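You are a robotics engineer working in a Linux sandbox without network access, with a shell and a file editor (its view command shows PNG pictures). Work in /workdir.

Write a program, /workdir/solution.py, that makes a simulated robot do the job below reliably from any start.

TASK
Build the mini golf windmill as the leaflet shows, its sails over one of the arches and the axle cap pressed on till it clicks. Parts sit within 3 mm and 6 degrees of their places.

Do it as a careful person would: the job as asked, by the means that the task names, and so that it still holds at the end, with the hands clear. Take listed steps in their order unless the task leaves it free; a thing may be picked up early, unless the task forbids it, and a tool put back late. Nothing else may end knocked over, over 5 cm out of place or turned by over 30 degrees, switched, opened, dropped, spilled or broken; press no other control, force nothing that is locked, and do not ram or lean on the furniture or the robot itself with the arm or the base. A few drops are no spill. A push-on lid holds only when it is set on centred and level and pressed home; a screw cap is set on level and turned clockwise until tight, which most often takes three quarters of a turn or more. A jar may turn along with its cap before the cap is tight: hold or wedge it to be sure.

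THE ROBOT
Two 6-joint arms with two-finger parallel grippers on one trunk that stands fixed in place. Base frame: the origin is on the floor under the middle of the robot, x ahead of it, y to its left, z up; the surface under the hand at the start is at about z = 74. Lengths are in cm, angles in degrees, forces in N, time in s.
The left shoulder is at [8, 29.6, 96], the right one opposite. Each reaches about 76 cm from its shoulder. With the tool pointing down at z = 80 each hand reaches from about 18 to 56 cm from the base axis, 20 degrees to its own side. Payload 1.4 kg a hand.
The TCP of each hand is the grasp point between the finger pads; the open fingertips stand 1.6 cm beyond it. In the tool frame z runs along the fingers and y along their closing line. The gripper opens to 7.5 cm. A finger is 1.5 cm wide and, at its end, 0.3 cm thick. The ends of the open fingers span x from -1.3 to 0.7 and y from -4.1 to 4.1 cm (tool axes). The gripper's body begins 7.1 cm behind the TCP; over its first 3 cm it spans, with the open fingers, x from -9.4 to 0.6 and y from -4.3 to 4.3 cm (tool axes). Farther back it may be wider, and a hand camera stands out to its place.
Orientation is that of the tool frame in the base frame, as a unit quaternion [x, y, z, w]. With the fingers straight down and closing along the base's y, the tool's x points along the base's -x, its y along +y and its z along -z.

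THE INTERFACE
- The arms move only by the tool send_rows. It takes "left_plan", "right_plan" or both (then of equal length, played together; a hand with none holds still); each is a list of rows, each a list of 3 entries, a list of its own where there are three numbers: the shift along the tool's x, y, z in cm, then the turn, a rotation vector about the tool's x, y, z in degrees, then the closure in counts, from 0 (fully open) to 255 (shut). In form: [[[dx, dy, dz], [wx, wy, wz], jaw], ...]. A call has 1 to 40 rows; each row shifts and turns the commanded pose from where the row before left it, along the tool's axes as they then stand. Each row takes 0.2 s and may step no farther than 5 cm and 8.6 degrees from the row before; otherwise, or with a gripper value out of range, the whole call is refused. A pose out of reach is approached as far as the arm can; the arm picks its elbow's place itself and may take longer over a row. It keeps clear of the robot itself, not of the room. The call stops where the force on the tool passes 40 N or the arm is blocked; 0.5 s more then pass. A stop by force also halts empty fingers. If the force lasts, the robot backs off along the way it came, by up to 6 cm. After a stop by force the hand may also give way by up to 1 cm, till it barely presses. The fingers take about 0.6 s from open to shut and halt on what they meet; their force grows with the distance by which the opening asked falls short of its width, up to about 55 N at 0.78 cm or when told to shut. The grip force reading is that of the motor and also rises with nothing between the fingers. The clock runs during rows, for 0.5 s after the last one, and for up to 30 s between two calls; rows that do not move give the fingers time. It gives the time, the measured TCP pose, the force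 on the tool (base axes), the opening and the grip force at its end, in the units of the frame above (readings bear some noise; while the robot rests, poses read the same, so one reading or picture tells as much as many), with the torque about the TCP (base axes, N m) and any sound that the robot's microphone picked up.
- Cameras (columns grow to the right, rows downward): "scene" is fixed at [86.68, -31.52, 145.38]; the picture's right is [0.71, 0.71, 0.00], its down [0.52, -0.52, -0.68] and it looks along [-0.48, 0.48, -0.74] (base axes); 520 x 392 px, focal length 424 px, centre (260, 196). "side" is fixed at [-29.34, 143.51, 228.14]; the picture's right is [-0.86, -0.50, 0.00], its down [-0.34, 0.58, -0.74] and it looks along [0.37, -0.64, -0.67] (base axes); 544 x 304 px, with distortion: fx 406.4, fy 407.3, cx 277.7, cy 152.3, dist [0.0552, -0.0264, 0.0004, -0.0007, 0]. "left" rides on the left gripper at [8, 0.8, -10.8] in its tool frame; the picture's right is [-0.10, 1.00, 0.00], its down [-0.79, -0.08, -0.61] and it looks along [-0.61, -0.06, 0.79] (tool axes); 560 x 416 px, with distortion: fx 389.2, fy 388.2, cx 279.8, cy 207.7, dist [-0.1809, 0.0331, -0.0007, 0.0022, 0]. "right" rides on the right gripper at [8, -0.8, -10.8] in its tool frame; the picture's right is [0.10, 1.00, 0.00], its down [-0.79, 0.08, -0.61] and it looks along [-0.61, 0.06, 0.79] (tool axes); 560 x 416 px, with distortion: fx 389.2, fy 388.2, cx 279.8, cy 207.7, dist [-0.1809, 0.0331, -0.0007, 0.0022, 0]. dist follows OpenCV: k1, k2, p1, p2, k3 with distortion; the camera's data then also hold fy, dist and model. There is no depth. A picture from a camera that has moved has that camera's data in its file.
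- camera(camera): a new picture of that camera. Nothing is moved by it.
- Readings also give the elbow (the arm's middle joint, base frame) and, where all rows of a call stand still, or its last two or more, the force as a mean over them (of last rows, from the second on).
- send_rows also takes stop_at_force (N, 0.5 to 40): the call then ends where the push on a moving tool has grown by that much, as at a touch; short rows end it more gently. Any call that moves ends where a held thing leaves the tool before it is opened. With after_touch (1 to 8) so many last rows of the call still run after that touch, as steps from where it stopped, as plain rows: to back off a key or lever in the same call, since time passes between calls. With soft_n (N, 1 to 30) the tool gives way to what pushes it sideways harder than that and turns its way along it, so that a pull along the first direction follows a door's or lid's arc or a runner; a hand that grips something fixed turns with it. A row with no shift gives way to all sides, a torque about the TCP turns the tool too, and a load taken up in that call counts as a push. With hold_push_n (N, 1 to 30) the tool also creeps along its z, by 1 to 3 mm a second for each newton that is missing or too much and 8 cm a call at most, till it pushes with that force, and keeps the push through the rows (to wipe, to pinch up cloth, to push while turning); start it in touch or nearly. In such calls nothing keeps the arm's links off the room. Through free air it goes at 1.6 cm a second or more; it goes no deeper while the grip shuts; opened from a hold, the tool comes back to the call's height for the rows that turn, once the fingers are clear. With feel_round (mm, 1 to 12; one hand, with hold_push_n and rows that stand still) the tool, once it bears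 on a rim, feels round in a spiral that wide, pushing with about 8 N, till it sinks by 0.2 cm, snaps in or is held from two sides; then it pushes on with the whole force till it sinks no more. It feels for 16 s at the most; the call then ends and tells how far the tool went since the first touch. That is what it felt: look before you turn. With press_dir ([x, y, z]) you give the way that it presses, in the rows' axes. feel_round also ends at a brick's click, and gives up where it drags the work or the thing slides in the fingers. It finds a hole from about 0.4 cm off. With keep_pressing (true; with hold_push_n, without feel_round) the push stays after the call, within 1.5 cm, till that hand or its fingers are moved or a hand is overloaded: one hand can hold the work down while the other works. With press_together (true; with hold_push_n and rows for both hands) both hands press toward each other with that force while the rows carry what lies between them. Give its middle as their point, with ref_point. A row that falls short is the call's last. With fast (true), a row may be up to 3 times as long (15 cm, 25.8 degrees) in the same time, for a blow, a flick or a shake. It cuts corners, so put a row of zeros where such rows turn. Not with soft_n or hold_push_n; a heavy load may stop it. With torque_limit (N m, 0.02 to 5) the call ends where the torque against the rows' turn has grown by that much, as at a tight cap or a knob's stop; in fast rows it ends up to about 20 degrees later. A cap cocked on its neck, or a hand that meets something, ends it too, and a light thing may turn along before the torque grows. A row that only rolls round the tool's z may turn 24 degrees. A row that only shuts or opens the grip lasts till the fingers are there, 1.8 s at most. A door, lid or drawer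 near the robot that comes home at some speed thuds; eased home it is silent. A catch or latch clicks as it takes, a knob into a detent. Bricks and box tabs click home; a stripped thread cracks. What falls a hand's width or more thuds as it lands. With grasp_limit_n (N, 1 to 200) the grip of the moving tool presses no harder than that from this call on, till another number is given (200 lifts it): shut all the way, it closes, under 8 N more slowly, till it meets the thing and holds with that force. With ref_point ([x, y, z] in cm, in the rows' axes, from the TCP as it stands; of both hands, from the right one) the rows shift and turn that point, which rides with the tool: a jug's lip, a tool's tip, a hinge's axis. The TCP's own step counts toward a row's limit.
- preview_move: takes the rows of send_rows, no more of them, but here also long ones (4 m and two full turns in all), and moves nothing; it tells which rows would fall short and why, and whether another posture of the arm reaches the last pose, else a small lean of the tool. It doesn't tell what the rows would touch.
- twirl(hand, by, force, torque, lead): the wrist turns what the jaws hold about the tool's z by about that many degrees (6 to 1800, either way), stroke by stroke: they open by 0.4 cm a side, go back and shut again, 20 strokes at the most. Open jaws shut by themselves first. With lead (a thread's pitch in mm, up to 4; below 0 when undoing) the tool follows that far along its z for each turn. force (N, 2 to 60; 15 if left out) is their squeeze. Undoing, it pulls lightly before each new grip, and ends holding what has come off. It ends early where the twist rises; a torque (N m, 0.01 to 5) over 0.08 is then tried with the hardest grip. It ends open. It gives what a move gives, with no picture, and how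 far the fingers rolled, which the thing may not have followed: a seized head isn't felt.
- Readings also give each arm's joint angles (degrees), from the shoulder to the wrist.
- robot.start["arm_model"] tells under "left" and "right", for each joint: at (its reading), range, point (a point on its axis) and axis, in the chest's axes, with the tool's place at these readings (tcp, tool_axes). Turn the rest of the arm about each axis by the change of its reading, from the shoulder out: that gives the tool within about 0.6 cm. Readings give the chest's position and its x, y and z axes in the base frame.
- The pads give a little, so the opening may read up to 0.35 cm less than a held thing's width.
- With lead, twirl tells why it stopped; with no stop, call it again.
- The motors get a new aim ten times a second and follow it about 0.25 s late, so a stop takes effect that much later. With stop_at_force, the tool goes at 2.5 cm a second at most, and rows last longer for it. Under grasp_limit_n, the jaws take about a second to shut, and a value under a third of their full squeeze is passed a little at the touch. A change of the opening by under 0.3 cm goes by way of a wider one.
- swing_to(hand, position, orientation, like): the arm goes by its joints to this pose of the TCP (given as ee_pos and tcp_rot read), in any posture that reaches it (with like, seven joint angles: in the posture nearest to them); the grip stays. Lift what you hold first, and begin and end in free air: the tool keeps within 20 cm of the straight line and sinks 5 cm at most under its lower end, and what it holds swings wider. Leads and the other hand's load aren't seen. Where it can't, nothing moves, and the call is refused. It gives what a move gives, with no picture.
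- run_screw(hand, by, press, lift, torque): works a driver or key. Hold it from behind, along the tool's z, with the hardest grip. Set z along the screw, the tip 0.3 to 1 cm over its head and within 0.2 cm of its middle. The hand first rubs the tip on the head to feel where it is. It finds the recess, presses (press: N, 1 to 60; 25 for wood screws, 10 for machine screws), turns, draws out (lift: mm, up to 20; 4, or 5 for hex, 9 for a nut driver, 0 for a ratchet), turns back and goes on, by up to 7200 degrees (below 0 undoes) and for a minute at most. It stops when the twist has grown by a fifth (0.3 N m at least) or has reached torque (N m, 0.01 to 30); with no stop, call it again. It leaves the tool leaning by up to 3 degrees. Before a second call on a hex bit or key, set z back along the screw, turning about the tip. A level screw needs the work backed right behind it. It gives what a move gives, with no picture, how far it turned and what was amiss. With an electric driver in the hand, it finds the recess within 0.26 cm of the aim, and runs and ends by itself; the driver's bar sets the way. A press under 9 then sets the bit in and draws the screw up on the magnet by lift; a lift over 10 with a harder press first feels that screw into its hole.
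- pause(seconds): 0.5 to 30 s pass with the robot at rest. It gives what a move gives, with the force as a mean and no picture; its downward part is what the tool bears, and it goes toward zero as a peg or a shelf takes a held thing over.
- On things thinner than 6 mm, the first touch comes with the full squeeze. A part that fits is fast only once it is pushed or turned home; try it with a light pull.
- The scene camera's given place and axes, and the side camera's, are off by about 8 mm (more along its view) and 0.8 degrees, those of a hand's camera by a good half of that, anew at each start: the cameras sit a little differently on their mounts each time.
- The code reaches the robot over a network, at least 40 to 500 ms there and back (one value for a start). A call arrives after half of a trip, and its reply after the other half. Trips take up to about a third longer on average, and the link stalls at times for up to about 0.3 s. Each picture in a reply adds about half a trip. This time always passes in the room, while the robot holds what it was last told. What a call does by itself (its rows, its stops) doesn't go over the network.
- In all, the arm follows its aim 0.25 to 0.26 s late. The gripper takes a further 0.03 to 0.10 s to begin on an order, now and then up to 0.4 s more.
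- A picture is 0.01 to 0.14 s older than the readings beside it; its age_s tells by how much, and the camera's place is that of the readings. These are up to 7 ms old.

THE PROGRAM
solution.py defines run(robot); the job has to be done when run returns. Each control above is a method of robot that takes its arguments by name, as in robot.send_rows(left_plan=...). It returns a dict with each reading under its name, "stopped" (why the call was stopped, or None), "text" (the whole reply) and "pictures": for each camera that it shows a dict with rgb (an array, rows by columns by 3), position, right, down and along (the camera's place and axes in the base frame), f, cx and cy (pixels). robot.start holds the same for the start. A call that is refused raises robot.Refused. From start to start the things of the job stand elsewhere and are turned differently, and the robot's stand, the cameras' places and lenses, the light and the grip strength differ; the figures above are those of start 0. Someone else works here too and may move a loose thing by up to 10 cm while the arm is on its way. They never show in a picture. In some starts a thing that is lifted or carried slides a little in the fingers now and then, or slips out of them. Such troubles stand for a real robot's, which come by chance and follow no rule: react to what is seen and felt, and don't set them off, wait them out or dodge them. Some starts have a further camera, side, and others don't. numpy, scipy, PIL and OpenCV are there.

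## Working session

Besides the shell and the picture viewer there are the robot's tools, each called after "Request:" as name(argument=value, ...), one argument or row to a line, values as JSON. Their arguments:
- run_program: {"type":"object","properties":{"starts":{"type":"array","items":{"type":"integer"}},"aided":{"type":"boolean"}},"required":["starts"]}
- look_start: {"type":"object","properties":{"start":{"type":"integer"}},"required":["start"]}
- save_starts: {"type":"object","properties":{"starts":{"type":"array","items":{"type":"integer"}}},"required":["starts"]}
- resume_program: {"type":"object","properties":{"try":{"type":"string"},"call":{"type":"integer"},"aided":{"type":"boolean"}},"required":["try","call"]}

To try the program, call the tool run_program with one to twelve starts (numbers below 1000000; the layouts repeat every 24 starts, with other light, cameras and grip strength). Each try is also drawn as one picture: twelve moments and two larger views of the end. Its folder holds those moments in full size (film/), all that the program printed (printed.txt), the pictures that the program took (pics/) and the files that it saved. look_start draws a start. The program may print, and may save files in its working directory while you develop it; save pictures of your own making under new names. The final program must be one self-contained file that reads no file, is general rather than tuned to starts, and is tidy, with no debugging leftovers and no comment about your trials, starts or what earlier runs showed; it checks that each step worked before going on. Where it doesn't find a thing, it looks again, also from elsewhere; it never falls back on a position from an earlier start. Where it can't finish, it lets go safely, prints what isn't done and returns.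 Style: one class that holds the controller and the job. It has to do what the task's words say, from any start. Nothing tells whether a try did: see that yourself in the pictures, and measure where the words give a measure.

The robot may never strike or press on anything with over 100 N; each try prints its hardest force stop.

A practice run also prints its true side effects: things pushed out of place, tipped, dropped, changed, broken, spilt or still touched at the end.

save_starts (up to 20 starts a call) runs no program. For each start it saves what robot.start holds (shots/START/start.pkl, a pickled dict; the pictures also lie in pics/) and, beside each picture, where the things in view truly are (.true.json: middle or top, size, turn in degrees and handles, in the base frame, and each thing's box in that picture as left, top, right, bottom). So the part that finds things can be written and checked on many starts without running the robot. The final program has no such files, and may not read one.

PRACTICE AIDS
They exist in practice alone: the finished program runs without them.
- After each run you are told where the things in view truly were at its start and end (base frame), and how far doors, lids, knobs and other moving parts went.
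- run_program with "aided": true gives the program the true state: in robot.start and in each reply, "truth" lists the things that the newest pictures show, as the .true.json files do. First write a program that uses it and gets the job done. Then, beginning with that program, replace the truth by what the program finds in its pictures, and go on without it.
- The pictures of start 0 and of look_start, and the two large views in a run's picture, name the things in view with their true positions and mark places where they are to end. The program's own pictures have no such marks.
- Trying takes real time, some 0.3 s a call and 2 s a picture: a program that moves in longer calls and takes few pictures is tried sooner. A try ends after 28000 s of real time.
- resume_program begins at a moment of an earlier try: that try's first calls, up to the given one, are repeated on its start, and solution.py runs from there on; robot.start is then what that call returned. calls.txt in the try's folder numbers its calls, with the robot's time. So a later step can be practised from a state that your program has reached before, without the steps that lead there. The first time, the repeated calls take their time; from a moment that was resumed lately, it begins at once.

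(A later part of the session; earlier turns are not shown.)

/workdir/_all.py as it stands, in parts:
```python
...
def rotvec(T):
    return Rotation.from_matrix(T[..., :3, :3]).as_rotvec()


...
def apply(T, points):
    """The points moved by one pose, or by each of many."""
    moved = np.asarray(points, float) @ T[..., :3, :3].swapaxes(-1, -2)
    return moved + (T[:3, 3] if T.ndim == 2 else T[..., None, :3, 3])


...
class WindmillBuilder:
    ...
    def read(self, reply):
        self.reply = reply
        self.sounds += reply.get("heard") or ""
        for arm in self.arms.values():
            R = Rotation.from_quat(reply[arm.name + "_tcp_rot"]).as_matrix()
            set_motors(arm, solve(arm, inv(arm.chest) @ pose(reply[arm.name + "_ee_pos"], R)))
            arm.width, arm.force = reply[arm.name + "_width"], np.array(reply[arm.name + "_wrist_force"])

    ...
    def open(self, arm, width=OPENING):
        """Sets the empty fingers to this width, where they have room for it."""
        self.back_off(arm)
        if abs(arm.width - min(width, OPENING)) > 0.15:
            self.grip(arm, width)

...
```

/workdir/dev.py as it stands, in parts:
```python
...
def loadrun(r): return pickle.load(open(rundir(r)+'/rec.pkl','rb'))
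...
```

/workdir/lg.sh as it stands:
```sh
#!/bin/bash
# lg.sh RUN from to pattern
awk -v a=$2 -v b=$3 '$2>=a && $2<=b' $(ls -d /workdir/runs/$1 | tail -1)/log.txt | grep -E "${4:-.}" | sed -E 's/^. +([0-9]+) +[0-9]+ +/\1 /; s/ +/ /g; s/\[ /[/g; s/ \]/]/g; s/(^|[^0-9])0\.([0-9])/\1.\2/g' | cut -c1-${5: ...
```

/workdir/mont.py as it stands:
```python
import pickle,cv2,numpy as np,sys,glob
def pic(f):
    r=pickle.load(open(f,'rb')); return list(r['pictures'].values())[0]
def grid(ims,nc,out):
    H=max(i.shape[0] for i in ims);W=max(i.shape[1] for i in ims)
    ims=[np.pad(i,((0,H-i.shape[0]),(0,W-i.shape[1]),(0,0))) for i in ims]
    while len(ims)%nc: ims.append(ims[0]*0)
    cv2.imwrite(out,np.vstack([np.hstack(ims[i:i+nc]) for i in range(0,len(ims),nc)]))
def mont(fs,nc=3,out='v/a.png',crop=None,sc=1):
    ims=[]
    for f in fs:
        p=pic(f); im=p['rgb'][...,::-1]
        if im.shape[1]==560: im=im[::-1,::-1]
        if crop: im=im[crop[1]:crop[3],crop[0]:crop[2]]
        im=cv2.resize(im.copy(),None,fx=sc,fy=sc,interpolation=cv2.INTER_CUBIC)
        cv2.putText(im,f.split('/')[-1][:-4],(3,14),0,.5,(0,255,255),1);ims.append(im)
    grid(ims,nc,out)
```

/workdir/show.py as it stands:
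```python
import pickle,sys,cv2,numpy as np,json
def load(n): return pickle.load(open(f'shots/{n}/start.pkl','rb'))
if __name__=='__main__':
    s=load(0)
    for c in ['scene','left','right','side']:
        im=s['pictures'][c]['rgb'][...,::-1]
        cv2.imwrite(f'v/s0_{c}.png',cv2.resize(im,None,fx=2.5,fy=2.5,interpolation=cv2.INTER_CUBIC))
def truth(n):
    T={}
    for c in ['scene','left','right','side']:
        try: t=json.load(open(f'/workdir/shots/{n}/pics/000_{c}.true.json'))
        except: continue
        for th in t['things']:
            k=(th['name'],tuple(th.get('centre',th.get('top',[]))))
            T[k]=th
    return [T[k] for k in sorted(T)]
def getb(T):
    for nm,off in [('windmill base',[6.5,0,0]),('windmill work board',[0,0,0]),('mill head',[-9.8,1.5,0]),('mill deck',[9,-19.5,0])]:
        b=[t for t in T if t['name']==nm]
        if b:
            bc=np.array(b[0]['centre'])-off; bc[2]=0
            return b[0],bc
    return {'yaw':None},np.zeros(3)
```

Request:
run_program(
  starts=[48,49,52,55,59,62],
)

```text
start 48: the program ran to its end; ended at 322 s after 260 calls; force stops 0; side effects: none; picture: runs/023_start48/film.png
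truly, at the start (base frame, cm): plain mill wall middle [57.0, 32.0, 80.0], turned 0.0 degrees; arched mill wall middle [38.5, 29.0, 78.7], turned -90.0 degrees; plain mill wall middle [57.0, 26.0, 80.0], turned 0.0 degrees; arched mill wall middle [44.5, 29.0, 78.7], turned -90.0 degrees; mill deck middle [58.0, -10.5, 76.0], turned -90.0 degrees; tower tube middle [32.1, 30.2, 78.8], turned -145.0 degrees; mill head middle [39.2, 10.5, 78.9], turned -90.0 degrees; cork spacer middle [29.3, 22.8, 74.8], turned 83.0 degrees; sail cross middle [41.7, -12.0, 75.5], turned -84.0 degrees; yellow axle cap middle [36.2, 0.1, 75.2], turned -117.0 degrees; green long-sleeved shirt middle [48.1, 50.1, 76.6], its own corners (two of the hem, then the upper outer ends) [[43.5, 49.5, 74.3], [43.0, 53.9, 74.1], [50.6, 56.2, 75.6], [56.0, 46.5, 74.4]], the middle of its top edge [51.4, 59.9, 74.2], 17% lying open; red t-shirt middle [45.2, -33.0, 76.2], its own corners (two of the hem, then the upper outer ends) [[40.1, -35.4, 74.3], [45.6, -32.4, 74.2], [48.4, -39.2, 74.1], [40.8, -21.5, 74.1]], the middle of its top edge [49.7, -29.5, 74.2], 22% lying open; windmill base middle [55.5, 9.0, 75.5], turned -90.0 degrees; windmill work board middle [49.0, 9.0, 75.5], turned -90.0 degrees
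truly, at the end (base frame, cm): plain mill wall middle [55.6, 12.8, 80.2], turned 0.0 degrees; arched mill wall middle [38.5, 29.0, 78.7], turned -90.0 degrees; plain mill wall middle [55.6, 5.2, 80.2], turned 0.0 degrees; arched mill wall middle [48.4, 28.9, 76.8], turned -91.0 degrees; mill deck middle [58.0, -10.5, 76.0], turned -90.0 degrees; tower tube middle [32.1, 30.2, 78.8], turned -145.0 degrees; mill head middle [39.2, 10.5, 78.9], turned -90.0 degrees; cork spacer middle [29.3, 22.8, 74.8], turned 83.0 degrees; sail cross middle [41.7, -12.0, 75.5], turned -84.0 degrees; yellow axle cap middle [36.2, 0.1, 75.2], turned -117.0 degrees; red t-shirt middle [45.2, -33.0, 76.2], its own corners (two of the hem, then the upper outer ends) [[40.1, -35.4, 74.3], [45.6, -32.4, 74.2], [48.4, -39.2, 74.1], [40.8, -21.5, 74.1]], the middle of its top edge [49.7, -29.5, 74.2], 22% lying open; green long-sleeved shirt middle [48.1, 50.1, 76.6], its own corners (two of the hem, then the upper outer ends) [[43.5, 49.5, 74.3], [43.0, 53.9, 74.1], [50.6, 56.2, 75.6], [56.0, 46.5, 74.4]], the middle of its top edge [51.4, 59.9, 74.2], 17% lying open; windmill work board middle [49.0, 9.0, 75.5], turned -90.0 degrees; windmill base middle [55.5, 9.0, 75.5], turned -90.0 degrees; folded t-shirt middle [71.1, -30.0, 77.1], turned -89.0 degrees
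Setback: the first arched wall lies badly in the fingers
Setback: the first arched wall lies badly in the fingers
Setback: the first arched wall lies badly in the fingers
FOUND first arched wall [-4.37 19.96  3.11] False [ 0.8  24.44 94.64]
Setback: no hand can take the first arched wall to its place
FOUND first arched wall [-4.37 19.98  3.11] True [ 0.88 24.48 94.83]
Setback: no hand can take the first arched wall to its place
FOUND first arched wall [-4.38 19.96  3.1 ] True [ 0.84 24.46 94.78]
Setback: no hand can take the first arched wall to its place
FOUND first arched wall [-4.38 19.97  3.09] True [ 0.8  24.44 94.97]
Setback: no hand can take the first arched wall to its place
Not done: first arched wall, second arched wall, deck, tube, head, spacer, sails, cap.
t 321.7 cpu 41

start 49: the program ran to its end; ended at 1276 s after 940 calls; force stops 0; side effects: none; picture: runs/023_start49/film.png
truly, at the start (base frame, cm): plain mill wall middle [47.0, 12.0, 80.0], turned 0.0 degrees; arched mill wall middle [28.5, 9.0, 78.7], turned -90.0 degrees; plain mill wall middle [47.0, 6.0, 80.0], turned 0.0 degrees; arched mill wall middle [34.5, 9.0, 78.7], turned -90.0 degrees; mill deck middle [48.0, -30.5, 76.0], turned -90.0 degrees; tower tube middle [31.4, -2.3, 79.1], turned 89.0 degrees; mill head middle [29.2, -9.5, 78.9], turned -90.0 degrees; cork spacer middle [32.1, -17.8, 75.4], turned 10.0 degrees; sail cross middle [32.5, -30.0, 75.5], turned -90.0 degrees; yellow axle cap middle [24.2, -4.1, 75.2], turned 98.0 degrees; green long-sleeved shirt middle [38.1, 30.1, 76.6], its own corners (two of the hem, then the upper outer ends) [[33.5, 29.5, 74.3], [33.0, 33.9, 74.1], [40.6, 36.2, 75.6], [46.0, 26.5, 74.4]], the middle of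 its top edge [41.4, 39.9, 74.2], 17% lying open; windmill base middle [45.5, -11.0, 75.5], turned -90.0 degrees; windmill work board middle [39.0, -11.0, 75.5], turned -90.0 degrees; red t-shirt middle [35.2, -53.0, 76.2], its own corners (two of the hem, then the upper outer ends) [[30.1, -55.4, 74.3], [35.6, -52.4, 74.2], [38.4, -59.2, 74.1], [30.8, -41.5, 74.1]], the middle of its top edge [39.7, -49.5, 74.2], 22% lying open; windmill leaflet middle [68.6, -15.5, 87.3], turned -99.0 degrees; folded t-shirt middle [61.1, -50.0, 77.1], turned -89.0 degrees
truly, at the end (base frame, cm): plain mill wall middle [45.6, -7.2, 80.2], turned 0.0 degrees; arched mill wall middle [42.4, -11.0, 80.1], turned -90.0 degrees; plain mill wall middle [45.6, -14.8, 80.2], turned 0.0 degrees; arched mill wall middle [48.8, -11.0, 80.1], turned -90.0 degrees; mill deck middle [45.7, -11.0, 85.3], turned -90.0 degrees; tower tube middle [45.7, -11.0, 89.0], turned 28.0 degrees; mill head middle [43.4, -11.2, 95.3], turned -85.0 degrees; cork spacer middle [42.4, -11.3, 95.4], turned -85.0 degrees; sail cross middle [40.7, -11.5, 95.4], turned -85.0 degrees; yellow axle cap middle [35.2, -11.1, 76.0], turned 98.0 degrees; green long-sleeved shirt middle [38.1, 30.1, 76.6], its own corners (two of the hem, then the upper outer ends) [[33.5, 29.5, 74.3], [33.0, 33.9, 74.1], [40.6, 36.2, 75.6], [46.0, 26.5, 74.4]], the middle of its top edge [41.4, 39.9, 74.2], 17% lying open; red t-shirt middle [35.2, -53.0, 76.2], its own corners (two of the hem, then the upper outer ends) [[30.1, -55.4, 74.3], [35.6, -52.4, 74.2], [38.4, -59.2, 74.1], [30.8, -41.5, 74.1]], the middle of its top edge [39.7, -49.5, 74.2], 22% lying open; windmill base middle [45.6, -11.0, 75.5], turned -90.0 degrees;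 folded t-shirt middle [61.1, -50.0, 77.1], turned -89.0 degrees; folded t-shirt middle [61.0, -50.9, 75.0], turned -91.0 degrees; windmill work board middle [39.0, -11.0, 75.5], turned -90.0 degrees
Setback: the cap or its seat isn't seen where it should be
Setback: the cap or its seat isn't seen where it should be
Setback: the cap or its seat isn't seen where it should be
FOUND cap [ 0.25 -0.48 21.58] True [ 0.3   0.06 10.95]
SOUND heard: snap
SOUND heard: pop
SOUND heard: thud
FOUND cap [-4.49 -0.18  1.98] False [  4.82  19.64 177.19]
Setback: the cap doesn't sit in its place
FOUND cap [-4.53 -0.2   1.98] True [  4.83  19.67 177.18]
Setback: no hand can take the cap to its place
FOUND cap [-4.53 -0.22  2.  ] True [  4.89  19.61 177.05]
Setback: no hand can take the cap to its place
FOUND cap [-4.5  -0.2   1.98] True [  4.77  19.67 176.82]
Setback: no hand can take the cap to its place
Not done: cap.
t 1275.7 cpu 67

start 52: the program ran to its end; ended at 1160 s after 1005 calls; force stops 0; side effects: none; picture: runs/023_start52/film.png
truly, at the start (base frame, cm): plain mill wall middle [57.0, 27.0, 80.0], turned 0.0 degrees; arched mill wall middle [38.5, 24.0, 78.7], turned -90.0 degrees; plain mill wall middle [57.0, 21.0, 80.0], turned 0.0 degrees; arched mill wall middle [44.5, 24.0, 78.7], turned -90.0 degrees; mill deck middle [58.0, -15.5, 76.0], turned -90.0 degrees; tower tube middle [40.5, 13.5, 79.1], turned -90.0 degrees; mill head middle [39.2, 5.5, 78.9], turned -90.0 degrees; cork spacer middle [33.6, -2.1, 75.3], turned -39.0 degrees; sail cross middle [42.5, -15.0, 75.5], turned -90.0 degrees; yellow axle cap middle [34.4, 19.2, 75.2], turned -161.0 degrees; green long-sleeved shirt middle [48.1, 45.1, 76.6], its own corners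 (two of the hem, then the upper outer ends) [[43.5, 44.5, 74.3], [43.0, 48.9, 74.1], [50.6, 51.2, 75.6], [56.0, 41.5, 74.4]], the middle of its top edge [51.4, 54.9, 74.2], 17% lying open; windmill work board middle [49.0, 4.0, 75.5], turned -90.0 degrees; windmill base middle [55.5, 4.0, 75.5], turned -90.0 degrees; red t-shirt middle [45.2, -38.0, 76.2], its own corners (two of the hem, then the upper outer ends) [[40.1, -40.4, 74.3], [45.6, -37.4, 74.2], [48.4, -44.2, 74.1], [40.8, -26.5, 74.1]], the middle of its top edge [49.7, -34.5, 74.2], 22% lying open
truly, at the end (base frame, cm): plain mill wall middle [55.6, 7.8, 80.2], turned 0.0 degrees; arched mill wall middle [52.3, 4.0, 80.1], turned -90.0 degrees; plain mill wall middle [55.6, 0.2, 80.2], turned 0.0 degrees; arched mill wall middle [58.7, 4.0, 80.1], turned -90.0 degrees; mill deck middle [55.6, 4.0, 85.3], turned -90.0 degrees; tower tube middle [55.7, 4.0, 89.0], turned -33.0 degrees; mill head middle [53.5, 3.7, 95.3], turned -80.0 degrees; cork spacer middle [52.5, 3.5, 95.4], turned -80.0 degrees; sail cross middle [50.8, 3.2, 95.4], turned -79.0 degrees; yellow axle cap middle [49.1, 2.9, 95.5], turned 100.0 degrees; red t-shirt middle [45.2, -38.0, 76.2], its own corners (two of the hem, then the upper outer ends) [[40.1, -40.4, 74.3], [45.6, -37.4, 74.2], [48.4, -44.2, 74.1], [40.8, -26.5, 74.1]], the middle of its top edge [49.7, -34.5, 74.2], 22% lying open; green long-sleeved shirt middle [48.1, 45.1, 76.6], its own corners (two of the hem, then the upper outer ends) [[43.5, 44.5, 74.3], [43.0, 48.9, 74.1], [50.6, 51.2, 75.6], [56.0, 41.5, 74.4]], the middle of its top edge [51.5, 54.9, 74.2], 17% lying open; windmill work board middle [49.0, 4.0, 75.5], turned -90.0 degrees; folded t-shirt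 middle [71.1, -35.0, 77.1], turned -89.0 degrees; folded t-shirt middle [71.0, -35.9, 75.0], turned -91.0 degrees
RETRY first arched wall 7.5 [7.25 0.09 0.53]
Setback: the spacer is nowhere to be seen
FOUND spacer [-15.46  -6.11   1.29] False [19.38 21.82 61.36]
RETRY sails 3.0 [3.09 0.29 3.24]
RETRY sails 3.0 [3.11 0.23 2.27]
RETRY sails 3.0 [3.17 0.55 2.82]
RETRY sails 3.0 [3.14 0.56 2.32]
SOUND heard: snap
The windmill is built.
t 1159.7 cpu 89

start 55: the program ran to its end; ended at 1017 s after 838 calls; force stops 0; side effects: none; picture: runs/023_start55/film.png
truly, at the start (base frame, cm): plain mill wall middle [57.0, 17.0, 80.0], turned 0.0 degrees; arched mill wall middle [38.5, 14.0, 78.7], turned -90.0 degrees; plain mill wall middle [57.0, 11.0, 80.0], turned 0.0 degrees; arched mill wall middle [44.5, 14.0, 78.7], turned -90.0 degrees; mill deck middle [58.0, -25.5, 76.0], turned -90.0 degrees; tower tube middle [37.0, -10.7, 79.1], turned 2.0 degrees; mill head middle [39.2, -4.5, 78.9], turned -90.0 degrees; cork spacer middle [43.8, -11.5, 75.4], turned -161.0 degrees; sail cross middle [42.5, -25.0, 75.5], turned -90.0 degrees; yellow axle cap middle [31.6, -29.7, 74.6], turned -83.0 degrees; green long-sleeved shirt middle [48.1, 35.1, 76.6], its own corners (two of the hem, then the upper outer ends) [[43.5, 34.5, 74.3], [43.0, 38.9, 74.1], [50.6, 41.2, 75.6], [56.0, 31.5, 74.4]], the middle of its top edge [51.4, 44.9, 74.2], 17% lying open; windmill work board middle [49.0, -6.0, 75.5], turned -90.0 degrees; windmill base middle [55.5, -6.0, 75.5], turned -90.0 degrees; red t-shirt middle [45.2, -48.0, 76.2], its own corners (two of the hem, then the upper outer ends) [[40.1, -50.4, 74.3], [45.6, -47.4, 74.2], [48.4, -54.2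, 74.1], [40.8, -36.5, 74.1]], the middle of its top edge [49.7, -44.5, 74.2], 22% lying open
truly, at the end (base frame, cm): plain mill wall middle [55.6, -2.2, 80.2], turned 0.0 degrees; arched mill wall middle [52.3, -6.1, 80.1], turned -90.0 degrees; plain mill wall middle [55.6, -9.8, 80.2], turned 0.0 degrees; arched mill wall middle [58.7, -6.0, 80.1], turned -90.0 degrees; mill deck middle [55.7, -6.0, 85.3], turned -90.0 degrees; tower tube middle [55.7, -6.0, 89.0], turned -60.0 degrees; mill head middle [53.4, -6.0, 95.3], turned -89.0 degrees; cork spacer middle [52.4, -6.1, 95.4], turned -89.0 degrees; sail cross middle [50.7, -6.1, 95.4], turned 91.0 degrees; yellow axle cap middle [49.0, -6.1, 95.5], turned -89.0 degrees; green long-sleeved shirt middle [48.1, 35.1, 76.6], its own corners (two of the hem, then the upper outer ends) [[43.5, 34.5, 74.3], [43.0, 38.9, 74.1], [50.6, 41.2, 75.6], [56.0, 31.5, 74.4]], the middle of its top edge [51.4, 44.9, 74.2], 17% lying open; red t-shirt middle [45.2, -48.0, 76.2], its own corners (two of the hem, then the upper outer ends) [[40.1, -50.4, 74.3], [45.6, -47.4, 74.2], [48.4, -54.2, 74.1], [40.8, -36.5, 74.1]], the middle of its top edge [49.7, -44.5, 74.2], 22% lying open; windmill base middle [55.5, -6.0, 75.5], turned -90.0 degrees
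Setback: no hand can take the cap to its place
FOUND cap [-17.4  -23.73  -0.04] True [18.8  31.54 89.17]
Setback: the cap or its seat isn't seen where it should be
SOUND heard: snap
The windmill is built.
t 1016.9 cpu 55

start 59: the program ran to its end; ended at 1080 s after 1097 calls; force stops 0; side effects: none; picture: runs/023_start59/film.png
truly, at the start (base frame, cm): plain mill wall middle [47.0, 12.0, 80.0], turned 0.0 degrees; arched mill wall middle [28.5, 9.0, 78.7], turned -90.0 degrees; plain mill wall middle [47.0, 6.0, 80.0], turned 0.0 degrees; arched mill wall middle [34.5, 9.0, 78.7], turned -90.0 degrees; mill deck middle [48.0, -30.5, 76.0], turned -90.0 degrees; tower tube middle [52.1, 23.8, 76.2], turned 172.0 degrees; mill head middle [29.2, -9.5, 78.9], turned -90.0 degrees; cork spacer middle [27.9, 19.6, 74.8], turned 14.0 degrees; sail cross middle [32.5, -30.0, 75.5], turned -90.0 degrees; yellow axle cap middle [27.8, -1.8, 75.2], turned 121.0 degrees; green long-sleeved shirt middle [38.1, 30.1, 76.6], its own corners (two of the hem, then the upper outer ends) [[33.5, 29.5, 74.3], [33.0, 33.9, 74.1], [40.6, 36.2, 75.6], [46.0, 26.5, 74.4]], the middle of its top edge [41.4, 39.9, 74.2], 17% lying open; windmill base middle [45.5, -11.0, 75.5], turned -90.0 degrees; windmill work board middle [39.0, -11.0, 75.5], turned -90.0 degrees; red t-shirt middle [35.2, -53.0, 76.2], its own corners (two of the hem, then the upper outer ends) [[30.1, -55.4, 74.3], [35.6, -52.4, 74.2], [38.4, -59.2, 74.1], [30.8, -41.5, 74.1]], the middle of its top edge [39.7, -49.5, 74.2], 22% lying open; windmill leaflet middle [67.3, -14.8, 87.3], turned -96.0 degrees; folded t-shirt middle [61.1, -50.0, 77.1], turned -89.0 degrees
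truly, at the end (base frame, cm): plain mill wall middle [45.6, -7.2, 80.2], turned 0.0 degrees; arched mill wall middle [42.4, -11.0, 80.1], turned -90.0 degrees; plain mill wall middle [45.6, -14.8, 80.2], turned 0.0 degrees; arched mill wall middle [48.8, -11.0, 80.1], turned -90.0 degrees; mill deck middle [45.7, -11.1, 85.3], turned -90.0 degrees; tower tube middle [45.7, -11.0, 89.0], turned -64.0 degrees; mill head middle [43.4, -11.1, 95.3], turned -89.0 degrees; cork spacer middle [42.4, -11.1, 95.4], turned 91.0 degrees; sail cross middle [40.6, -11.1, 95.4], turned -89.0 degrees; yellow axle cap middle [38.8, -11.1, 95.5], turned 91.0 degrees; green long-sleeved shirt middle [38.1, 30.1, 76.6], its own corners (two of the hem, then the upper outer ends) [[33.5, 29.5, 74.3], [33.0, 33.9, 74.1], [40.6, 36.2, 75.6], [46.0, 26.5, 74.4]], the middle of its top edge [41.4, 39.9, 74.2], 17% lying open; red t-shirt middle [35.2, -53.0, 76.2], its own corners (two of the hem, then the upper outer ends) [[30.1, -55.4, 74.3], [35.6, -52.4, 74.2], [38.4, -59.2, 74.1], [30.8, -41.5, 74.1]], the middle of its top edge [39.7, -49.5, 74.2], 22% lying open; windmill base middle [45.5, -11.0, 75.5], turned -90.0 degrees; folded t-shirt middle [61.1, -50.0, 77.1], turned -89.0 degrees; folded t-shirt middle [61.0, -50.9, 75.0], turned -91.0 degrees; windmill work board middle [39.0, -11.0, 75.5], turned -90.0 degrees
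RETRY deck 1.2 [1.21 0.22 0.06]
RETRY deck 1.2 [1.2  0.16 0.39]
RETRY deck 1.2 [1.17 0.21 0.76]
RETRY deck 1.2 [1.21 0.29 0.49]
RETRY deck 1.2 [1.22 0.24 0.41]
Setback: the deck doesn't find its way in
Setback: the cap or its seat isn't seen where it should be
Setback: the cap or its seat isn't seen where it should be
Setback: the cap or its seat isn't seen where it should be
FOUND cap [ 0.23 -0.57 21.61] True [ 0.34  0.06 11.3 ]
Setback: the cap or its seat isn't seen where it should be
RETRY cap 1.0 [1.2  0.57 8.28]
RETRY cap 1.0 [1.18 0.53 3.97]
SOUND heard: snap
SOUND heard: pop
The windmill is built.
t 1080.4 cpu 74

start 62: the program ran to its end; ended at 1156 s after 893 calls; force stops 0; side effects: none; picture: runs/023_start62/film.png
truly, at the start (base frame, cm): plain mill wall middle [47.0, 17.0, 80.0], turned 0.0 degrees; arched mill wall middle [28.5, 14.0, 78.7], turned -90.0 degrees; plain mill wall middle [47.0, 11.0, 80.0], turned 0.0 degrees; arched mill wall middle [34.5, 14.0, 78.7], turned -90.0 degrees; mill deck middle [48.0, -25.5, 76.0], turned -90.0 degrees; tower tube middle [30.5, 3.5, 79.1], turned -90.0 degrees; mill head middle [29.2, -4.5, 78.9], turned -90.0 degrees; cork spacer middle [20.7, -4.1, 74.8], turned 171.0 degrees; sail cross middle [32.5, -25.0, 75.5], turned -90.0 degrees; yellow axle cap middle [21.5, 2.5, 74.6], turned -154.0 degrees; windmill work board middle [39.0, -6.0, 75.5], turned -90.0 degrees; windmill base middle [45.5, -6.0, 75.5], turned -90.0 degrees; green long-sleeved shirt middle [38.1, 35.1, 76.6], its own corners (two of the hem, then the upper outer ends) [[33.5, 34.5, 74.3], [33.0, 38.9, 74.1], [40.6, 41.2, 75.6], [46.0, 31.5, 74.4]], the middle of its top edge [41.4, 44.9, 74.2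], 17% lying open; red t-shirt middle [35.2, -48.0, 76.2], its own corners (two of the hem, then the upper outer ends) [[30.1, -50.4, 74.3], [35.6, -47.4, 74.2], [38.4, -54.2, 74.1], [30.8, -36.5, 74.1]], the middle of its top edge [39.7, -44.5, 74.2], 22% lying open; windmill leaflet middle [69.8, -3.9, 87.3], turned -89.0 degrees; folded t-shirt middle [61.1, -45.0, 77.1], turned -89.0 degrees
truly, at the end (base frame, cm): plain mill wall middle [45.6, -2.2, 80.2], turned 0.0 degrees; arched mill wall middle [42.4, -6.0, 80.1], turned -90.0 degrees; plain mill wall middle [45.6, -9.8, 80.2], turned 0.0 degrees; arched mill wall middle [48.7, -6.0, 80.1], turned -90.0 degrees; mill deck middle [45.7, -6.0, 85.3], turned -90.0 degrees; tower tube middle [45.7, -6.0, 89.0], turned -150.0 degrees; mill head middle [43.5, -6.1, 95.3], turned -88.0 degrees; cork spacer middle [42.5, -6.2, 95.4], turned -88.0 degrees; sail cross middle [40.7, -6.3, 95.4], turned 94.0 degrees; yellow axle cap middle [21.5, 2.5, 74.6], turned -154.0 degrees; green long-sleeved shirt middle [38.1, 35.1, 76.6], its own corners (two of the hem, then the upper outer ends) [[33.5, 34.5, 74.3], [33.0, 38.9, 74.1], [40.6, 41.2, 75.6], [46.0, 31.5, 74.4]], the middle of its top edge [41.4, 44.9, 74.2], 17% lying open; red t-shirt middle [35.2, -48.0, 76.2], its own corners (two of the hem, then the upper outer ends) [[30.1, -50.4, 74.3], [35.6, -47.4, 74.2], [38.4, -54.2, 74.1], [30.8, -36.5, 74.1]], the middle of its top edge [39.7, -44.5, 74.2], 22% lying open; folded t-shirt middle [61.1, -45.0, 77.1], turned -89.0 degrees; folded t-shirt middle [61.0, -45.9, 75.0], turned -91.0 degrees; windmill base middle [45.5, -6.0, 75.5], turned -90.0 degrees; windmill work board middle [39.0, -6.0, 75.5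], turned -90.0 degrees
Setback: no hand can take the cap to its place
FOUND cap [-17.53   8.55  -0.04] True [17.75 23.72 88.93]
Setback: the fingers met something on their way to the cap
FOUND cap [-17.53   8.54  -0.04] True [17.75 23.72 89.96]
Setback: the fingers met something on their way to the cap
FOUND cap [-17.53   8.56  -0.02] True [17.75 23.7  89.25]
Setback: the fingers met something on their way to the cap
FOUND cap [-17.53   8.56  -0.05] True [17.75 23.74 89.9 ]
Setback: the fingers met something on their way to the cap
FOUND cap [-17.55   8.55   0.01] True [17.87 23.56 90.25]
Setback: the fingers met something on their way to the cap
FOUND cap [-17.53   8.54  -0.05] True [17.85 23.61 89.29]
Setback: the fingers met something on their way to the cap
Not done: cap.
t 1155.7 cpu 61
```

```bash
cd /workdir; grep -n "STATE cap\|STATE sails done" runs/023_start49/log.txt; n=$(grep "STATE sails done" runs/023_start49/log.txt | awk '{print $2}'); ./lg.sh 023_start49 $n 2000 'measure|TROUBLE|SOUND|gripped|squeeze|plan|sits|touch' 200 | head -70
```

```text
1204:1  699    52 STATE sails done call 699 t 916.3
1245:1  724    52 STATE cap call 724 t 961.1
1302:1  756    54 STATE cap call 756 t 993.1
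1316:1  765    55 STATE cap call 765 t 1002.7
1382:1  809    58 STATE cap call 809 t 1080.2
699 sits sails .97/345 [.09 .08 1.5] 
700 plan cap left .23 = .04 + .19 best .03 .12 [0. 0. 1.23] [-.5 0. -.87]
700 plan cap right .49 = .16 + .33 best .03 .17 [0. 0. .78] [-.34 0. -.94]
718 gripped 2.73 16.1 [-.18 .12 .06 -.37 -.58 -.36]
727 measure cap .90/56 .73/67 [-2.9 -.12 .04 .01 .06 1.75] slid [.18 -.01 -.1 .3 2. -.03] on [6.63 .09 19.47] 
735 measure cap .88/53 .71/78 [-1.82 -.3 -.17 .02 -.29 .13] slid [-.04 .01 -.03 -.14 -.05 .07] on [6.66 .09 19.46] 
745 measure cap .90/53 .68/69 [-1.27 -.07 -.03 .02 -.22 .27] slid [.01 -.02 .01 .04 .06 -.06] on [6.63 .1 19.48] 
750 measure cap .87/55 .53/68 [-.5 -.12 .07 .03 -.21 1.] slid [.01 .03 0. .32 .2 -.22] on [6.7 .09 19.5] 
753 measure cap .89/50 .26/94 [-.38 -.13 .04 0. .15 1.03] slid [.05 .02 .1 .32 .14 -.9] on [6.7 .09 19.5] 
753 TROUBLE the cap or its seat isn't seen where it should be
759 measure cap .86/56 .55/68 [-.42 -.07 .04 .03 -.35 .35] slid [.03 .02 .02 .19 .2 -.13] on [6.66 .11 19.48] 
762 measure cap .89/56 .43/64 [-.47 -.06 .05 .04 -.43 .42] slid [.02 .03 -.04 .01 .3 -.31] on [6.66 .11 19.48] 
762 TROUBLE the cap or its seat isn't seen where it should be
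768 measure cap .89/54 .46/52 [-.42 -.04 .02 .05 -.55 .35] slid [.06 .03 0. .03 .26 -.03] on [6.66 .11 19.48] 
771 measure cap .86/54 .47/52 [-.41 -.03 0. .04 -.43 .4] slid [.07 .01 .01 .14 .27 -.09] on [6.66 .11 19.48] 
771 TROUBLE the cap or its seat isn't seen where it should be
789 plan cap left .17 = .06 + .12 best .03 .12 [0. 0. .85] [-.5 0. -.87]
789 plan cap right .30 = .10 + .20 best .10 .17 [0. 0. .9] [-.64 0. -.77]
807 gripped 2.69 16.7 [.03 -.03 -.11 .7 .64 .29]
812 measure cap .80/44 .83/75 [-.32 -.07 .03 1.1 -8.9 -4.48] slid [.1 .02 .11 -.68 .74 -.38] on [6.62 .04 19.55] 
820 measure cap .73/47 .83/82 [-1.57 -.11 -.1 .79 -6.4 -3.75] slid [-0. .07 .07 .22 .03 .06] on [6.57 .02 19.57] 
829 measure cap .77/46 .85/81 [-1.43 -.24 .06 .79 -6.56 -2.6] slid [.08 -.1 -.16 -.42 -.53 -.21] on [6.62 .05 19.54] 
836 measure cap .73/46 .83/79 [-1.22 -.11 -.03 .78 -6.49 -1.93] slid [-.01 .01 -.02 -.22 -.38 -.16] on [6.61 .04 19.54] 
842 measure cap .81/48 .77/73 [-.38 -0. .03 .7 -5.5 -1.82] slid [.03 0. -.02 -.34 .01 -.18] on [6.67 .04 19.55] 
842 touch head right .2356091550875936 [.13 .75 -.64]
863 squeeze 4 [-3.2 -.8 2.5] [2.9 -.3 1.1] [-.84 -.52 21.52] [9.92 -2.12 21.57]
864 squeeze 7 [-6.7 2.5 .6] [2.7 -1.2 1.2] [-.78 -.49 21.53] [9.92 -2.03 21.55]
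865 squeeze 10 [-8.1 1.9 .3] [10. -1.5 2.8] [-.67 -.42 21.51] [9.88 -1.97 21.54]
866 squeeze 13 [-9.7 3.7 -.4] [3.5 -2.2 1.] [-.6 -.35 21.5] [9.89 -1.94 21.62]
867 squeeze 16 [-10.4 .6 1.1] [11. -2.7 4.5] [-.45 -.27 21.51] [9.94 -1.86 21.58]
868 squeeze 19 [-12.1 1.2 1.6] [8.4 -2.8 3.2] [-.44 -.25 21.5] [9.92 -1.84 21.57]
869 squeeze 22 [-15. 3.5 -.7] [6.2 -2.9 3.] [-.34 -.2 21.5] [9.92 -1.82 21.6]
870 squeeze 25 [-15.6 .2 2.3] [13.1 -4.2 6.5] [-.26 -.08 21.47] [9.9 -1.82 21.53]
871 squeeze 28 [-15.4 .5 3.8] [9.9 -2.7 3.6] [-.23 -.04 21.48] [9.89 -1.8 21.58]
872 squeeze 31 [-17.7 1.6 2.6] [16. -4.4 6.7] [-.1 .02 21.49] [9.92 -1.73 21.64]
873 squeeze 34 [-21.1 2.9 1.7] [14.8 -4.6 6.6] [0. .05 21.54] [9.94 -1.68 21.65]
874 squeeze 37 [-23. 5.8 2.8] [13.6 -5.5 4.1] [.04 .06 21.55] [9.94 -1.65 21.64]
875 SOUND heard: snap
875 squeeze 40 [-22.9 4.5 2.8] [14.5 -4.6 3.3] [.16 .16 21.61] [9.95 -1.6 21.67]
876 squeeze 20.0 [-12.1 3.9 2.4] [7.4 -4.5 2.7] [-.25 -.09 21.54] [10.02 -1.81 21.75]
877 SOUND heard: pop
877 squeeze 0 [-1.4 -.8 .3] [-.3 .3 1.3] [-.8 -.34 21.37] [10.03 -2.05 21.76]
884 sits cap 1.00/34 [.28 .14 2.97] 
887 SOUND heard: thud
899 TROUBLE the cap doesn't sit in its place
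912 plan cap left inf = inf + inf best inf .12 [0. 0. 1.01] [0. 0. -1.]
912 plan cap right inf = inf + inf best inf .16 [0. 0. 1.01] [0. 0. -1.]
912 TROUBLE no hand can take the cap to its place
925 plan cap left inf = inf + inf best inf .12 [0. 0. 1.01] [0. 0. -1.]
925 plan cap right inf = inf + inf best inf .17 [0. 0. 1.01] [0. 0. -1.]
925 TROUBLE no hand can take the cap to its place
938 plan cap left inf = inf + inf best inf .12 [0. 0. 1.01] [0. 0. -1.]
938 plan cap right inf = inf + inf best inf .16 [0. 0. 1.01] [0. 0. -1.]
938 TROUBLE no hand can take the cap to its place
```

```bash
cd /workdir; cat t8.py; ./lg.sh 023_start49 742 754 'look' ; python3 t8.py 023_start49 744:head:7 745:head:7 749:head:7 750:head:7 752:head:7 753:head:7
```

```text
exec(open('dev.py').read())
R=loadrun(sys.argv[1]);ims=[]
for c in sys.argv[2:]:
    c=c.split(':');calls=[v[0] for v in R[1]];k=int(c[0]);k=calls[k] if k<0 else k
    v,B=getview(R,k)
    if len(c)>1:
        p=[b for b in B if b.name.startswith(c[1])][0];im=zoom(v,B if len(c)<4 else [make_body('x','cap',pose([0,0,-99]))],p.T[:3,3],float(c[2]) if len(c)>2 else 5,420)
    else: im=draw(v,B,1.2)
    cv2.putText(im,'%d %s'%(k,v.name),(3,14),0,.5,(0,255,255),1);ims.append(im)
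grid(ims,min(len(ims),2 if max(i.shape[1] for i in ims)>500 else 3),'v/a.png')
745 look left .56 of 661 [-.04 -.02 -.03 .01 .12 -.1] #744
745 look right .54 of 567 [.02 -.01 -0. .02 -.05 .06] #745
750 look left .51 of 648 [-.01 -.01 .01 -.1 .05 -.05] #749
750 look right .52 of 542 [-.02 0. -.01 .03 -.08 .05] #750
753 look left .48 of 642 [.07 .03 .02 -.22 .25 -0.] #752
753 look right .53 of 526 [.12 -.06 .03 .1 .08 .09] #753
```

View /workdir/v/a.png

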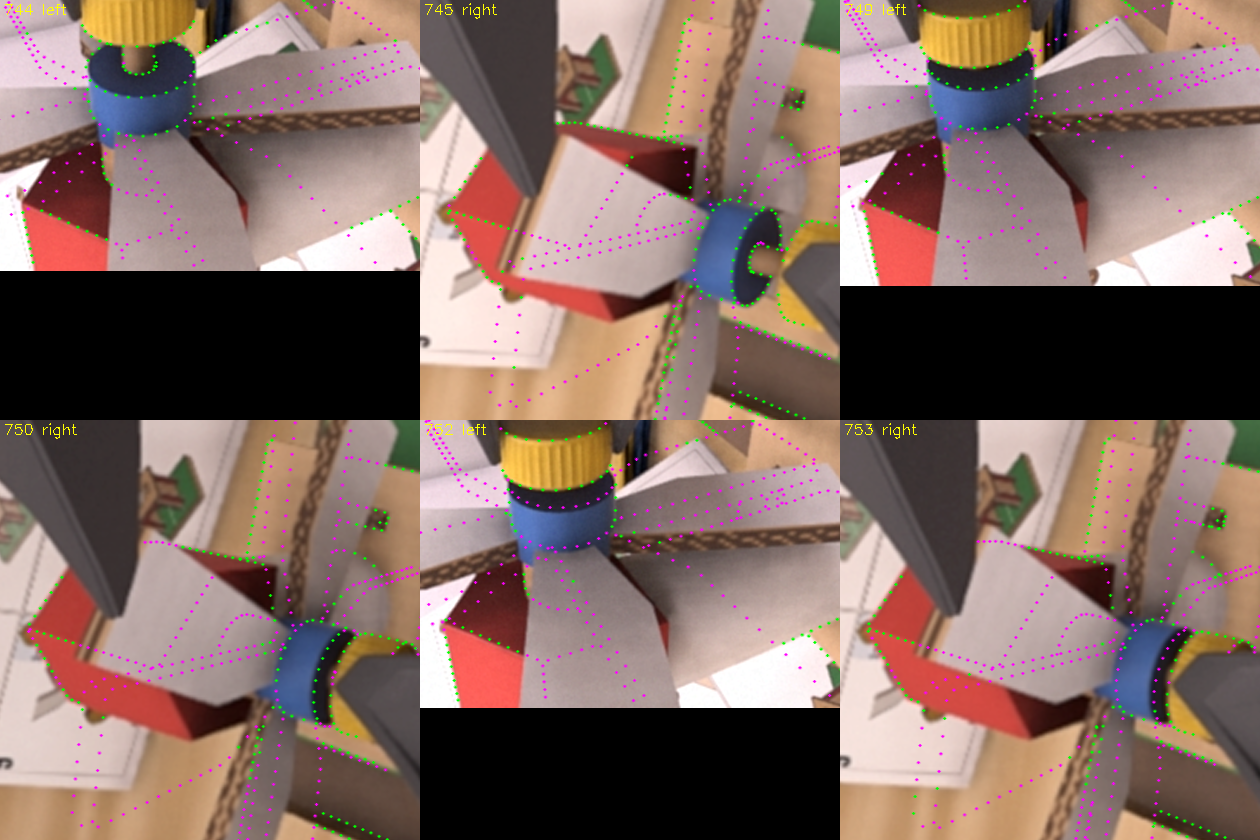

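```bash
cd /workdir; cat > seg.sh <<'EOF'
#!/bin/bash
# seg.sh RUN 'from state' 'to state' regex [width]
f=$(ls -d /workdir/runs/$1 | tail -1)/log.txt
a=$(grep "STATE $2 call" $f | head -1 | awk '{print $2}'); b=$(grep "STATE $3 call" $f | tail -1 | awk '{print $2}')
/workdir/lg.sh "$1" ${a:-0} ${b:-9999} "$4" ${5:-170}
EOF
chmod +x seg.sh; ./seg.sh 023_start52 'spacer done' 'sails done' 'measure|TROUBLE|SOUND|gripped|RETRY|observer|sits' | sed 's/measure sails//'; echo; ./seg.sh 023_start59 'second arched wall done' 'deck done' 'measure|TROUBLE|SOUND|gripped|RETRY|observer|sits'| sed 's/measure deck//; s/slid.*on/on/' | head -16
```

```text
732 sits spacer .96/64 [.08 .07 .66] 
751 gripped 2.59 16.0 [-0. .04 .02 -.45 .02 -.07]
756 observer left [-.15 .93 .34] side [-.02 .88 .47]
759  .89/377 .90/108 [-4.93 .17 -.72 -.14 3.55 1.14] slid [.52 -.02 .2 .61 3.21 -7.31] on [6.87 -.11 19.49] 
766  .93/383 .92/105 [-3.96 -.02 .17 -.07 1.86 .45] slid [.03 .04 -.04 .63 .8 -.02] on [6.88 -.12 19.48] 
776  .93/404 .95/106 [-3.17 -.17 -.02 -.04 .97 -.35] slid [-.02 -.03 .03 .1 .03 0.] on [6.88 -.13 19.48] 
781  .92/436 .77/108 [-3.1 .01 -.07 .07 -1.78 -2.71] slid [0. -.02 -.01 -.15 -.25 .05] on [7.5 -.17 19.6] 
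781 RETRY sails 3.0 [3.09 .29 3.24]
789  .91/381 .85/100 [-3.49 -.43 .31 -.11 1.85 .8] slid [.01 .02 .09 .05 .21 -.1] on [6.92 -.14 19.48] 
792  .92/381 .94/99 [-3.45 -.57 .27 -.13 1.97 .4] slid [.01 -.01 -.04 -.01 -.02 .06] on [6.85 -0. 19.51] 
801  .93/382 .95/109 [-3.26 -.2 .07 -.1 1.77 1.24] slid [-.03 .02 -.03 -0. -.05 -.03] on [6.83 -.03 19.5] 
807  .93/382 .96/107 [-3.2 -.1 -.08 -.09 1.83 1.37] slid [.03 .02 0. -.1 .04 -0.] on [6.83 -.05 19.5] 
813  .92/400 .95/112 [-3.11 .07 -.13 .05 -.62 2.18] slid [-.01 -.01 -.1 -.06 -.34 .04] on [7.3 -.06 19.58] 
813 RETRY sails 3.0 [3.11 .23 2.27]
821  .93/396 .92/107 [-3.52 .01 .02 -.07 .83 -1.78] slid [.02 -.01 .21 .18 .28 -.05] on [6.92 -.12 19.48] 
824  .93/396 .95/107 [-3.5 -.11 .09 -.08 1.09 -2.64] slid [-.01 -0. -.05 -.04 -.03 .01] on [6.86 -.02 19.51] 
837  .94/397 .95/105 [-3.36 -.12 .02 -.08 1.07 -2.75] slid [0. .05 -.06 -.13 -0. -.03] on [6.86 -.03 19.5] 
842  .94/396 .95/106 [-3.28 -.25 -.13 -.1 1.24 -2.97] slid [.02 -.01 -0. .11 .02 .05] on [6.88 -.06 19.48] 
848  .94/423 .88/108 [-3.17 -.36 -.43 .03 -1.35 -2.47] slid [-.03 -.07 -.09 .08 -.32 .06] on [7.43 -.11 19.54] 
848 RETRY sails 3.0 [3.17 .55 2.82]
856  .92/381 .93/109 [-3.34 -.51 .24 -.12 1.51 -.07] slid [-.01 .03 .19 -.05 .4 -.14] on [6.94 -.02 19.53] 
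860  .90/379 .92/111 [-3.73 -.44 .01 -.17 2.06 .09] slid [.02 .03 -.05 -.08 -.03 .03] on [6.91 -.03 19.52] 
870  .93/381 .94/112 [-3.33 -.24 -.09 -.14 1.75 .32] slid [.01 .04 -.06 -.08 -.05 -0.] on [6.9 -.04 19.51] 
876  .94/396 .90/112 [-3.16 -.24 -.42 .15 -2.16 -.84] slid [-.02 -.06 -.05 .12 -.3 .08] on [7.48 -.08 19.57] 
876 RETRY sails 3.0 [3.14 .56 2.32]
884  .92/379 .90/108 [-3.31 -.28 .39 -.18 1.63 -.69] slid [.02 .03 .19 .02 .39 -.12] on [6.87 -.14 19.5] 
889  .89/378 .93/103 [-3.76 -.17 .07 -.39 2.83 -2.5] slid [-0. -0. -.07 -.06 -.06 -.01] on [6.83 -.06 19.52] 
899  .90/377 .94/112 [-3.31 -.23 -.02 -.25 1.83 -1.5] slid [0. .02 -.04 .02 .03 .06] on [6.82 -.06 19.52] 
905  .88/377 .95/111 [-3.26 -.24 0. -.26 1.85 -1.6] slid [-.01 -0. 0. 0. .03 .03] on [6.82 -.07 19.51] 
910  .91/379 .94/107 [-2.34 -.22 .02 -.14 1. -.92] slid [-.02 -.02 -.02 -.02 -.12 -.02] on [6.82 -.05 19.51] 
919  .93/378 .96/119 [-.12 -.03 .02 .15 -1.1 -.02] slid [0. -0. .01 .04 -.12 .02] on [6.88 -.02 19.52] 
924 sits sails .95/387 [.14 .09 .71] 

355 sits second arched wall .94/175 [.02 .09 .28] 
375 gripped 3.66 27.8 [-.03 -.03 .04 .12 .16 -.09]
380 observer left [-.49 .86 .15] side [-.33 .95 0.]
383  .99/320 .91/63 [-.31 -.11 3.36 .17 .28 .45] on [6.45 .03 2.46] 
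392  .98/363 .91/69 [.09 -.12 1.81 -.02 -.05 -.17] on [6.39 .05 2.47] 
400  .97/370 .91/73 [.02 -.04 1.46 -.16 .11 -.19] on [6.39 .04 2.48] 
406  .97/380 .94/73 [-.04 .22 1.21 .01 0. .06] on [6.4 -.01 2.47] 
406 RETRY deck 1.2 [1.21 .22 .06]
415  .98/335 .96/63 [-.02 -.06 2.53 -.18 .73 -.06] on [6.37 .04 2.47] 
422  .97/361 .98/66 [.11 -.05 1.87 .12 .39 -.18] on [6.33 .05 2.47] 
428  .97/367 .96/69 [.05 -.04 1.49 .08 .25 -.23] on [6.33 .05 2.47] 
434  .98/378 .90/72 [.01 .16 1.2 .08 .34 .17] on [6.34 .02 2.47] 
434 RETRY deck 1.2 [1.2 .16 .39]
443  .97/337 .94/66 [.07 -.04 2.41 -.01 .83 -.04] on [6.32 .06 2.48] 
450  .97/359 .96/64 [.15 -.03 1.93 .26 .53 -.03] on [6.29 .08 2.49] 
457  .99/369 .90/72 [0. .05 1.45 .28 .43 .18] on [6.29 .07 2.49] 
```

```bash
cd /workdir; cat > t16.py <<'EOF'
exec(open('dev.py').read())
R=loadrun(sys.argv[1])
for v in R[1]:
    if int(sys.argv[2])<=v[0]<=int(sys.argv[3]) and v[1]=='right':
        B=v[5];print(v[0],*[apply(B[k],Z*h) for k,h in(('base',8.7),('first plain wall',8.7),('second plain wall',8.7),('deck',0))],np.degrees(rotvec(B['base'])))
EOF
python3 t16.py 023_start59 380 600; python3 t8.py 023_start52 758:head:9 775:head:9 776:head:9 780:head:9 781:head:9 904:head:9
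```

```text
383 [ 6.44  0.03 11.16] [ 6.48 -3.81 11.13] [ 6.42  3.9  11.14] [ 6.14 -0.08 13.32] [-0.02 -0.06  0.03]
392 [ 6.34  0.07 11.17] [ 6.48 -3.84 11.14] [ 6.42  3.92 11.14] [ 6.44 -0.05 11.78] [-0.18 -0.34  0.01]
400 [ 6.34  0.07 11.18] [ 6.48 -3.83 11.12] [ 6.43  3.92 11.14] [ 6.37  0.02 11.43] [-0.17 -0.32  0.12]
406 [ 6.35  0.01 11.17] [ 6.55 -3.8  11.09] [ 6.48  4.04 11.13] [ 6.32  0.22 11.18] [-0.09 -0.28  0.14]
415 [ 6.3   0.06 11.17] [ 6.52 -3.84 11.12] [ 6.45  3.9  11.14] [ 6.28  0.   12.5 ] [-0.17 -0.48  0.14]
422 [ 6.22  0.09 11.17] [ 6.52 -3.86 11.12] [ 6.45  3.92 11.13] [ 6.35  0.04 11.84] [-0.26 -0.72  0.22]
428 [ 6.23  0.08 11.17] [ 6.51 -3.88 11.12] [ 6.44  3.93 11.13] [ 6.29  0.04 11.46] [-0.19 -0.65  0.25]
434 [ 6.26  0.04 11.17] [ 6.59 -3.85 11.11] [ 6.49  4.02 11.12] [ 6.28  0.2  11.18] [-0.13 -0.55  0.2 ]
443 [ 6.21  0.1  11.18] [ 6.56 -3.83 11.13] [ 6.46  3.93 11.14] [ 6.29  0.05 12.39] [-0.27 -0.74  0.15]
450 [ 6.15  0.12 11.19] [ 6.54 -3.86 11.13] [ 6.46  3.93 11.14] [ 6.31  0.09 11.92] [-0.31 -0.92  0.16]
457 [ 6.14  0.12 11.19] [ 6.54 -3.87 11.13] [ 6.46  3.93 11.14] [ 6.17  0.17 11.44] [-0.34 -0.94  0.1 ]
463 [ 6.19  0.06 11.19] [ 6.59 -3.85 11.13] [ 6.5   4.03 11.14] [ 6.26  0.27 11.16] [-0.21 -0.78  0.19]
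472 [ 6.16  0.09 11.18] [ 6.59 -3.76 11.14] [ 6.51  4.   11.14] [ 6.11  0.05 12.47] [-0.25 -0.9   0.16]
479 [ 6.17  0.08 11.19] [ 6.57 -3.75 11.12] [ 6.5   3.99 11.14] [ 6.    0.01 11.83] [-0.21 -0.84  0.23]
485 [ 6.24  0.05 11.18] [ 6.57 -3.75 11.11] [ 6.51  3.99 11.14] [ 6.08  0.04 11.49] [-0.14 -0.62  0.26]
491 [ 6.31  0.02 11.18] [ 6.6  -3.74 11.11] [ 6.55  4.06 11.13] [ 6.04  0.14 11.18] [-0.09 -0.43  0.17]
500 [ 6.24  0.09 11.17] [ 6.57 -3.77 11.14] [ 6.53  3.94 11.15] [ 6.29 -0.04 12.4 ] [-0.2  -0.68  0.19]
507 [ 6.17  0.11 11.19] [ 6.55 -3.78 11.13] [ 6.55  3.91 11.13] [ 6.21  0.09 11.97] [-0.22 -0.83  0.17]
515 [ 6.22  0.08 11.18] [ 6.54 -3.8  11.14] [ 6.55  3.88 11.12] [ 5.98  0.19 11.46] [-0.16 -0.67  0.22]
519 [ 6.28  0.05 11.18] [ 6.55 -3.82 11.14] [ 6.57  3.86 11.12] [ 6.01  0.18 11.47] [-0.12 -0.53  0.22]
525 [ 6.31  0.04 11.17] [ 6.56 -3.84 11.13] [ 6.57  3.86 11.12] [ 6.09  0.2  11.45] [-0.12 -0.46  0.16]
531 [ 6.34  0.05 11.17] [ 6.58 -3.88 11.14] [ 6.57  3.86 11.12] [ 6.18  0.22 11.19] [-0.14 -0.38  0.13]
540 [ 6.27  0.07 11.17] [ 6.59 -3.85 11.13] [ 6.57  3.86 11.13] [ 6.28  0.04 12.39] [-0.18 -0.64  0.11]
551 [ 6.49  0.05 11.14] [ 6.57 -3.86 11.11] [ 6.59  3.88 11.13] [ 6.17 -0.04 13.17] [-0.1  -0.11 -0.09]
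559 [ 6.54  0.06 11.14] [ 6.57 -3.88 11.11] [ 6.6   3.91 11.15] [ 6.48  0.08 11.88] [-0.2   0.09 -0.12]
567 [ 6.57  0.06 11.14] [ 6.6  -3.9  11.11] [ 6.6   3.92 11.15] [ 6.56  0.05 11.35] [-0.21  0.18 -0.21]
572 [ 6.56  0.06 11.14] [ 6.6  -3.91 11.12] [ 6.6   3.92 11.13] [ 6.62  0.08 10.53] [-0.18  0.13 -0.14]
577 [ 6.54  0.06 11.13] [ 6.59 -3.81 11.13] [ 6.58  3.88 11.15] [6.53 0.05 9.99] [-0.11  0.07 -0.05]
583 [ 6.56  0.07 11.14] [ 6.63 -3.81 11.12] [ 6.59  3.86 11.17] [6.54 0.06 9.97] [-0.17  0.11 -0.1 ]
```

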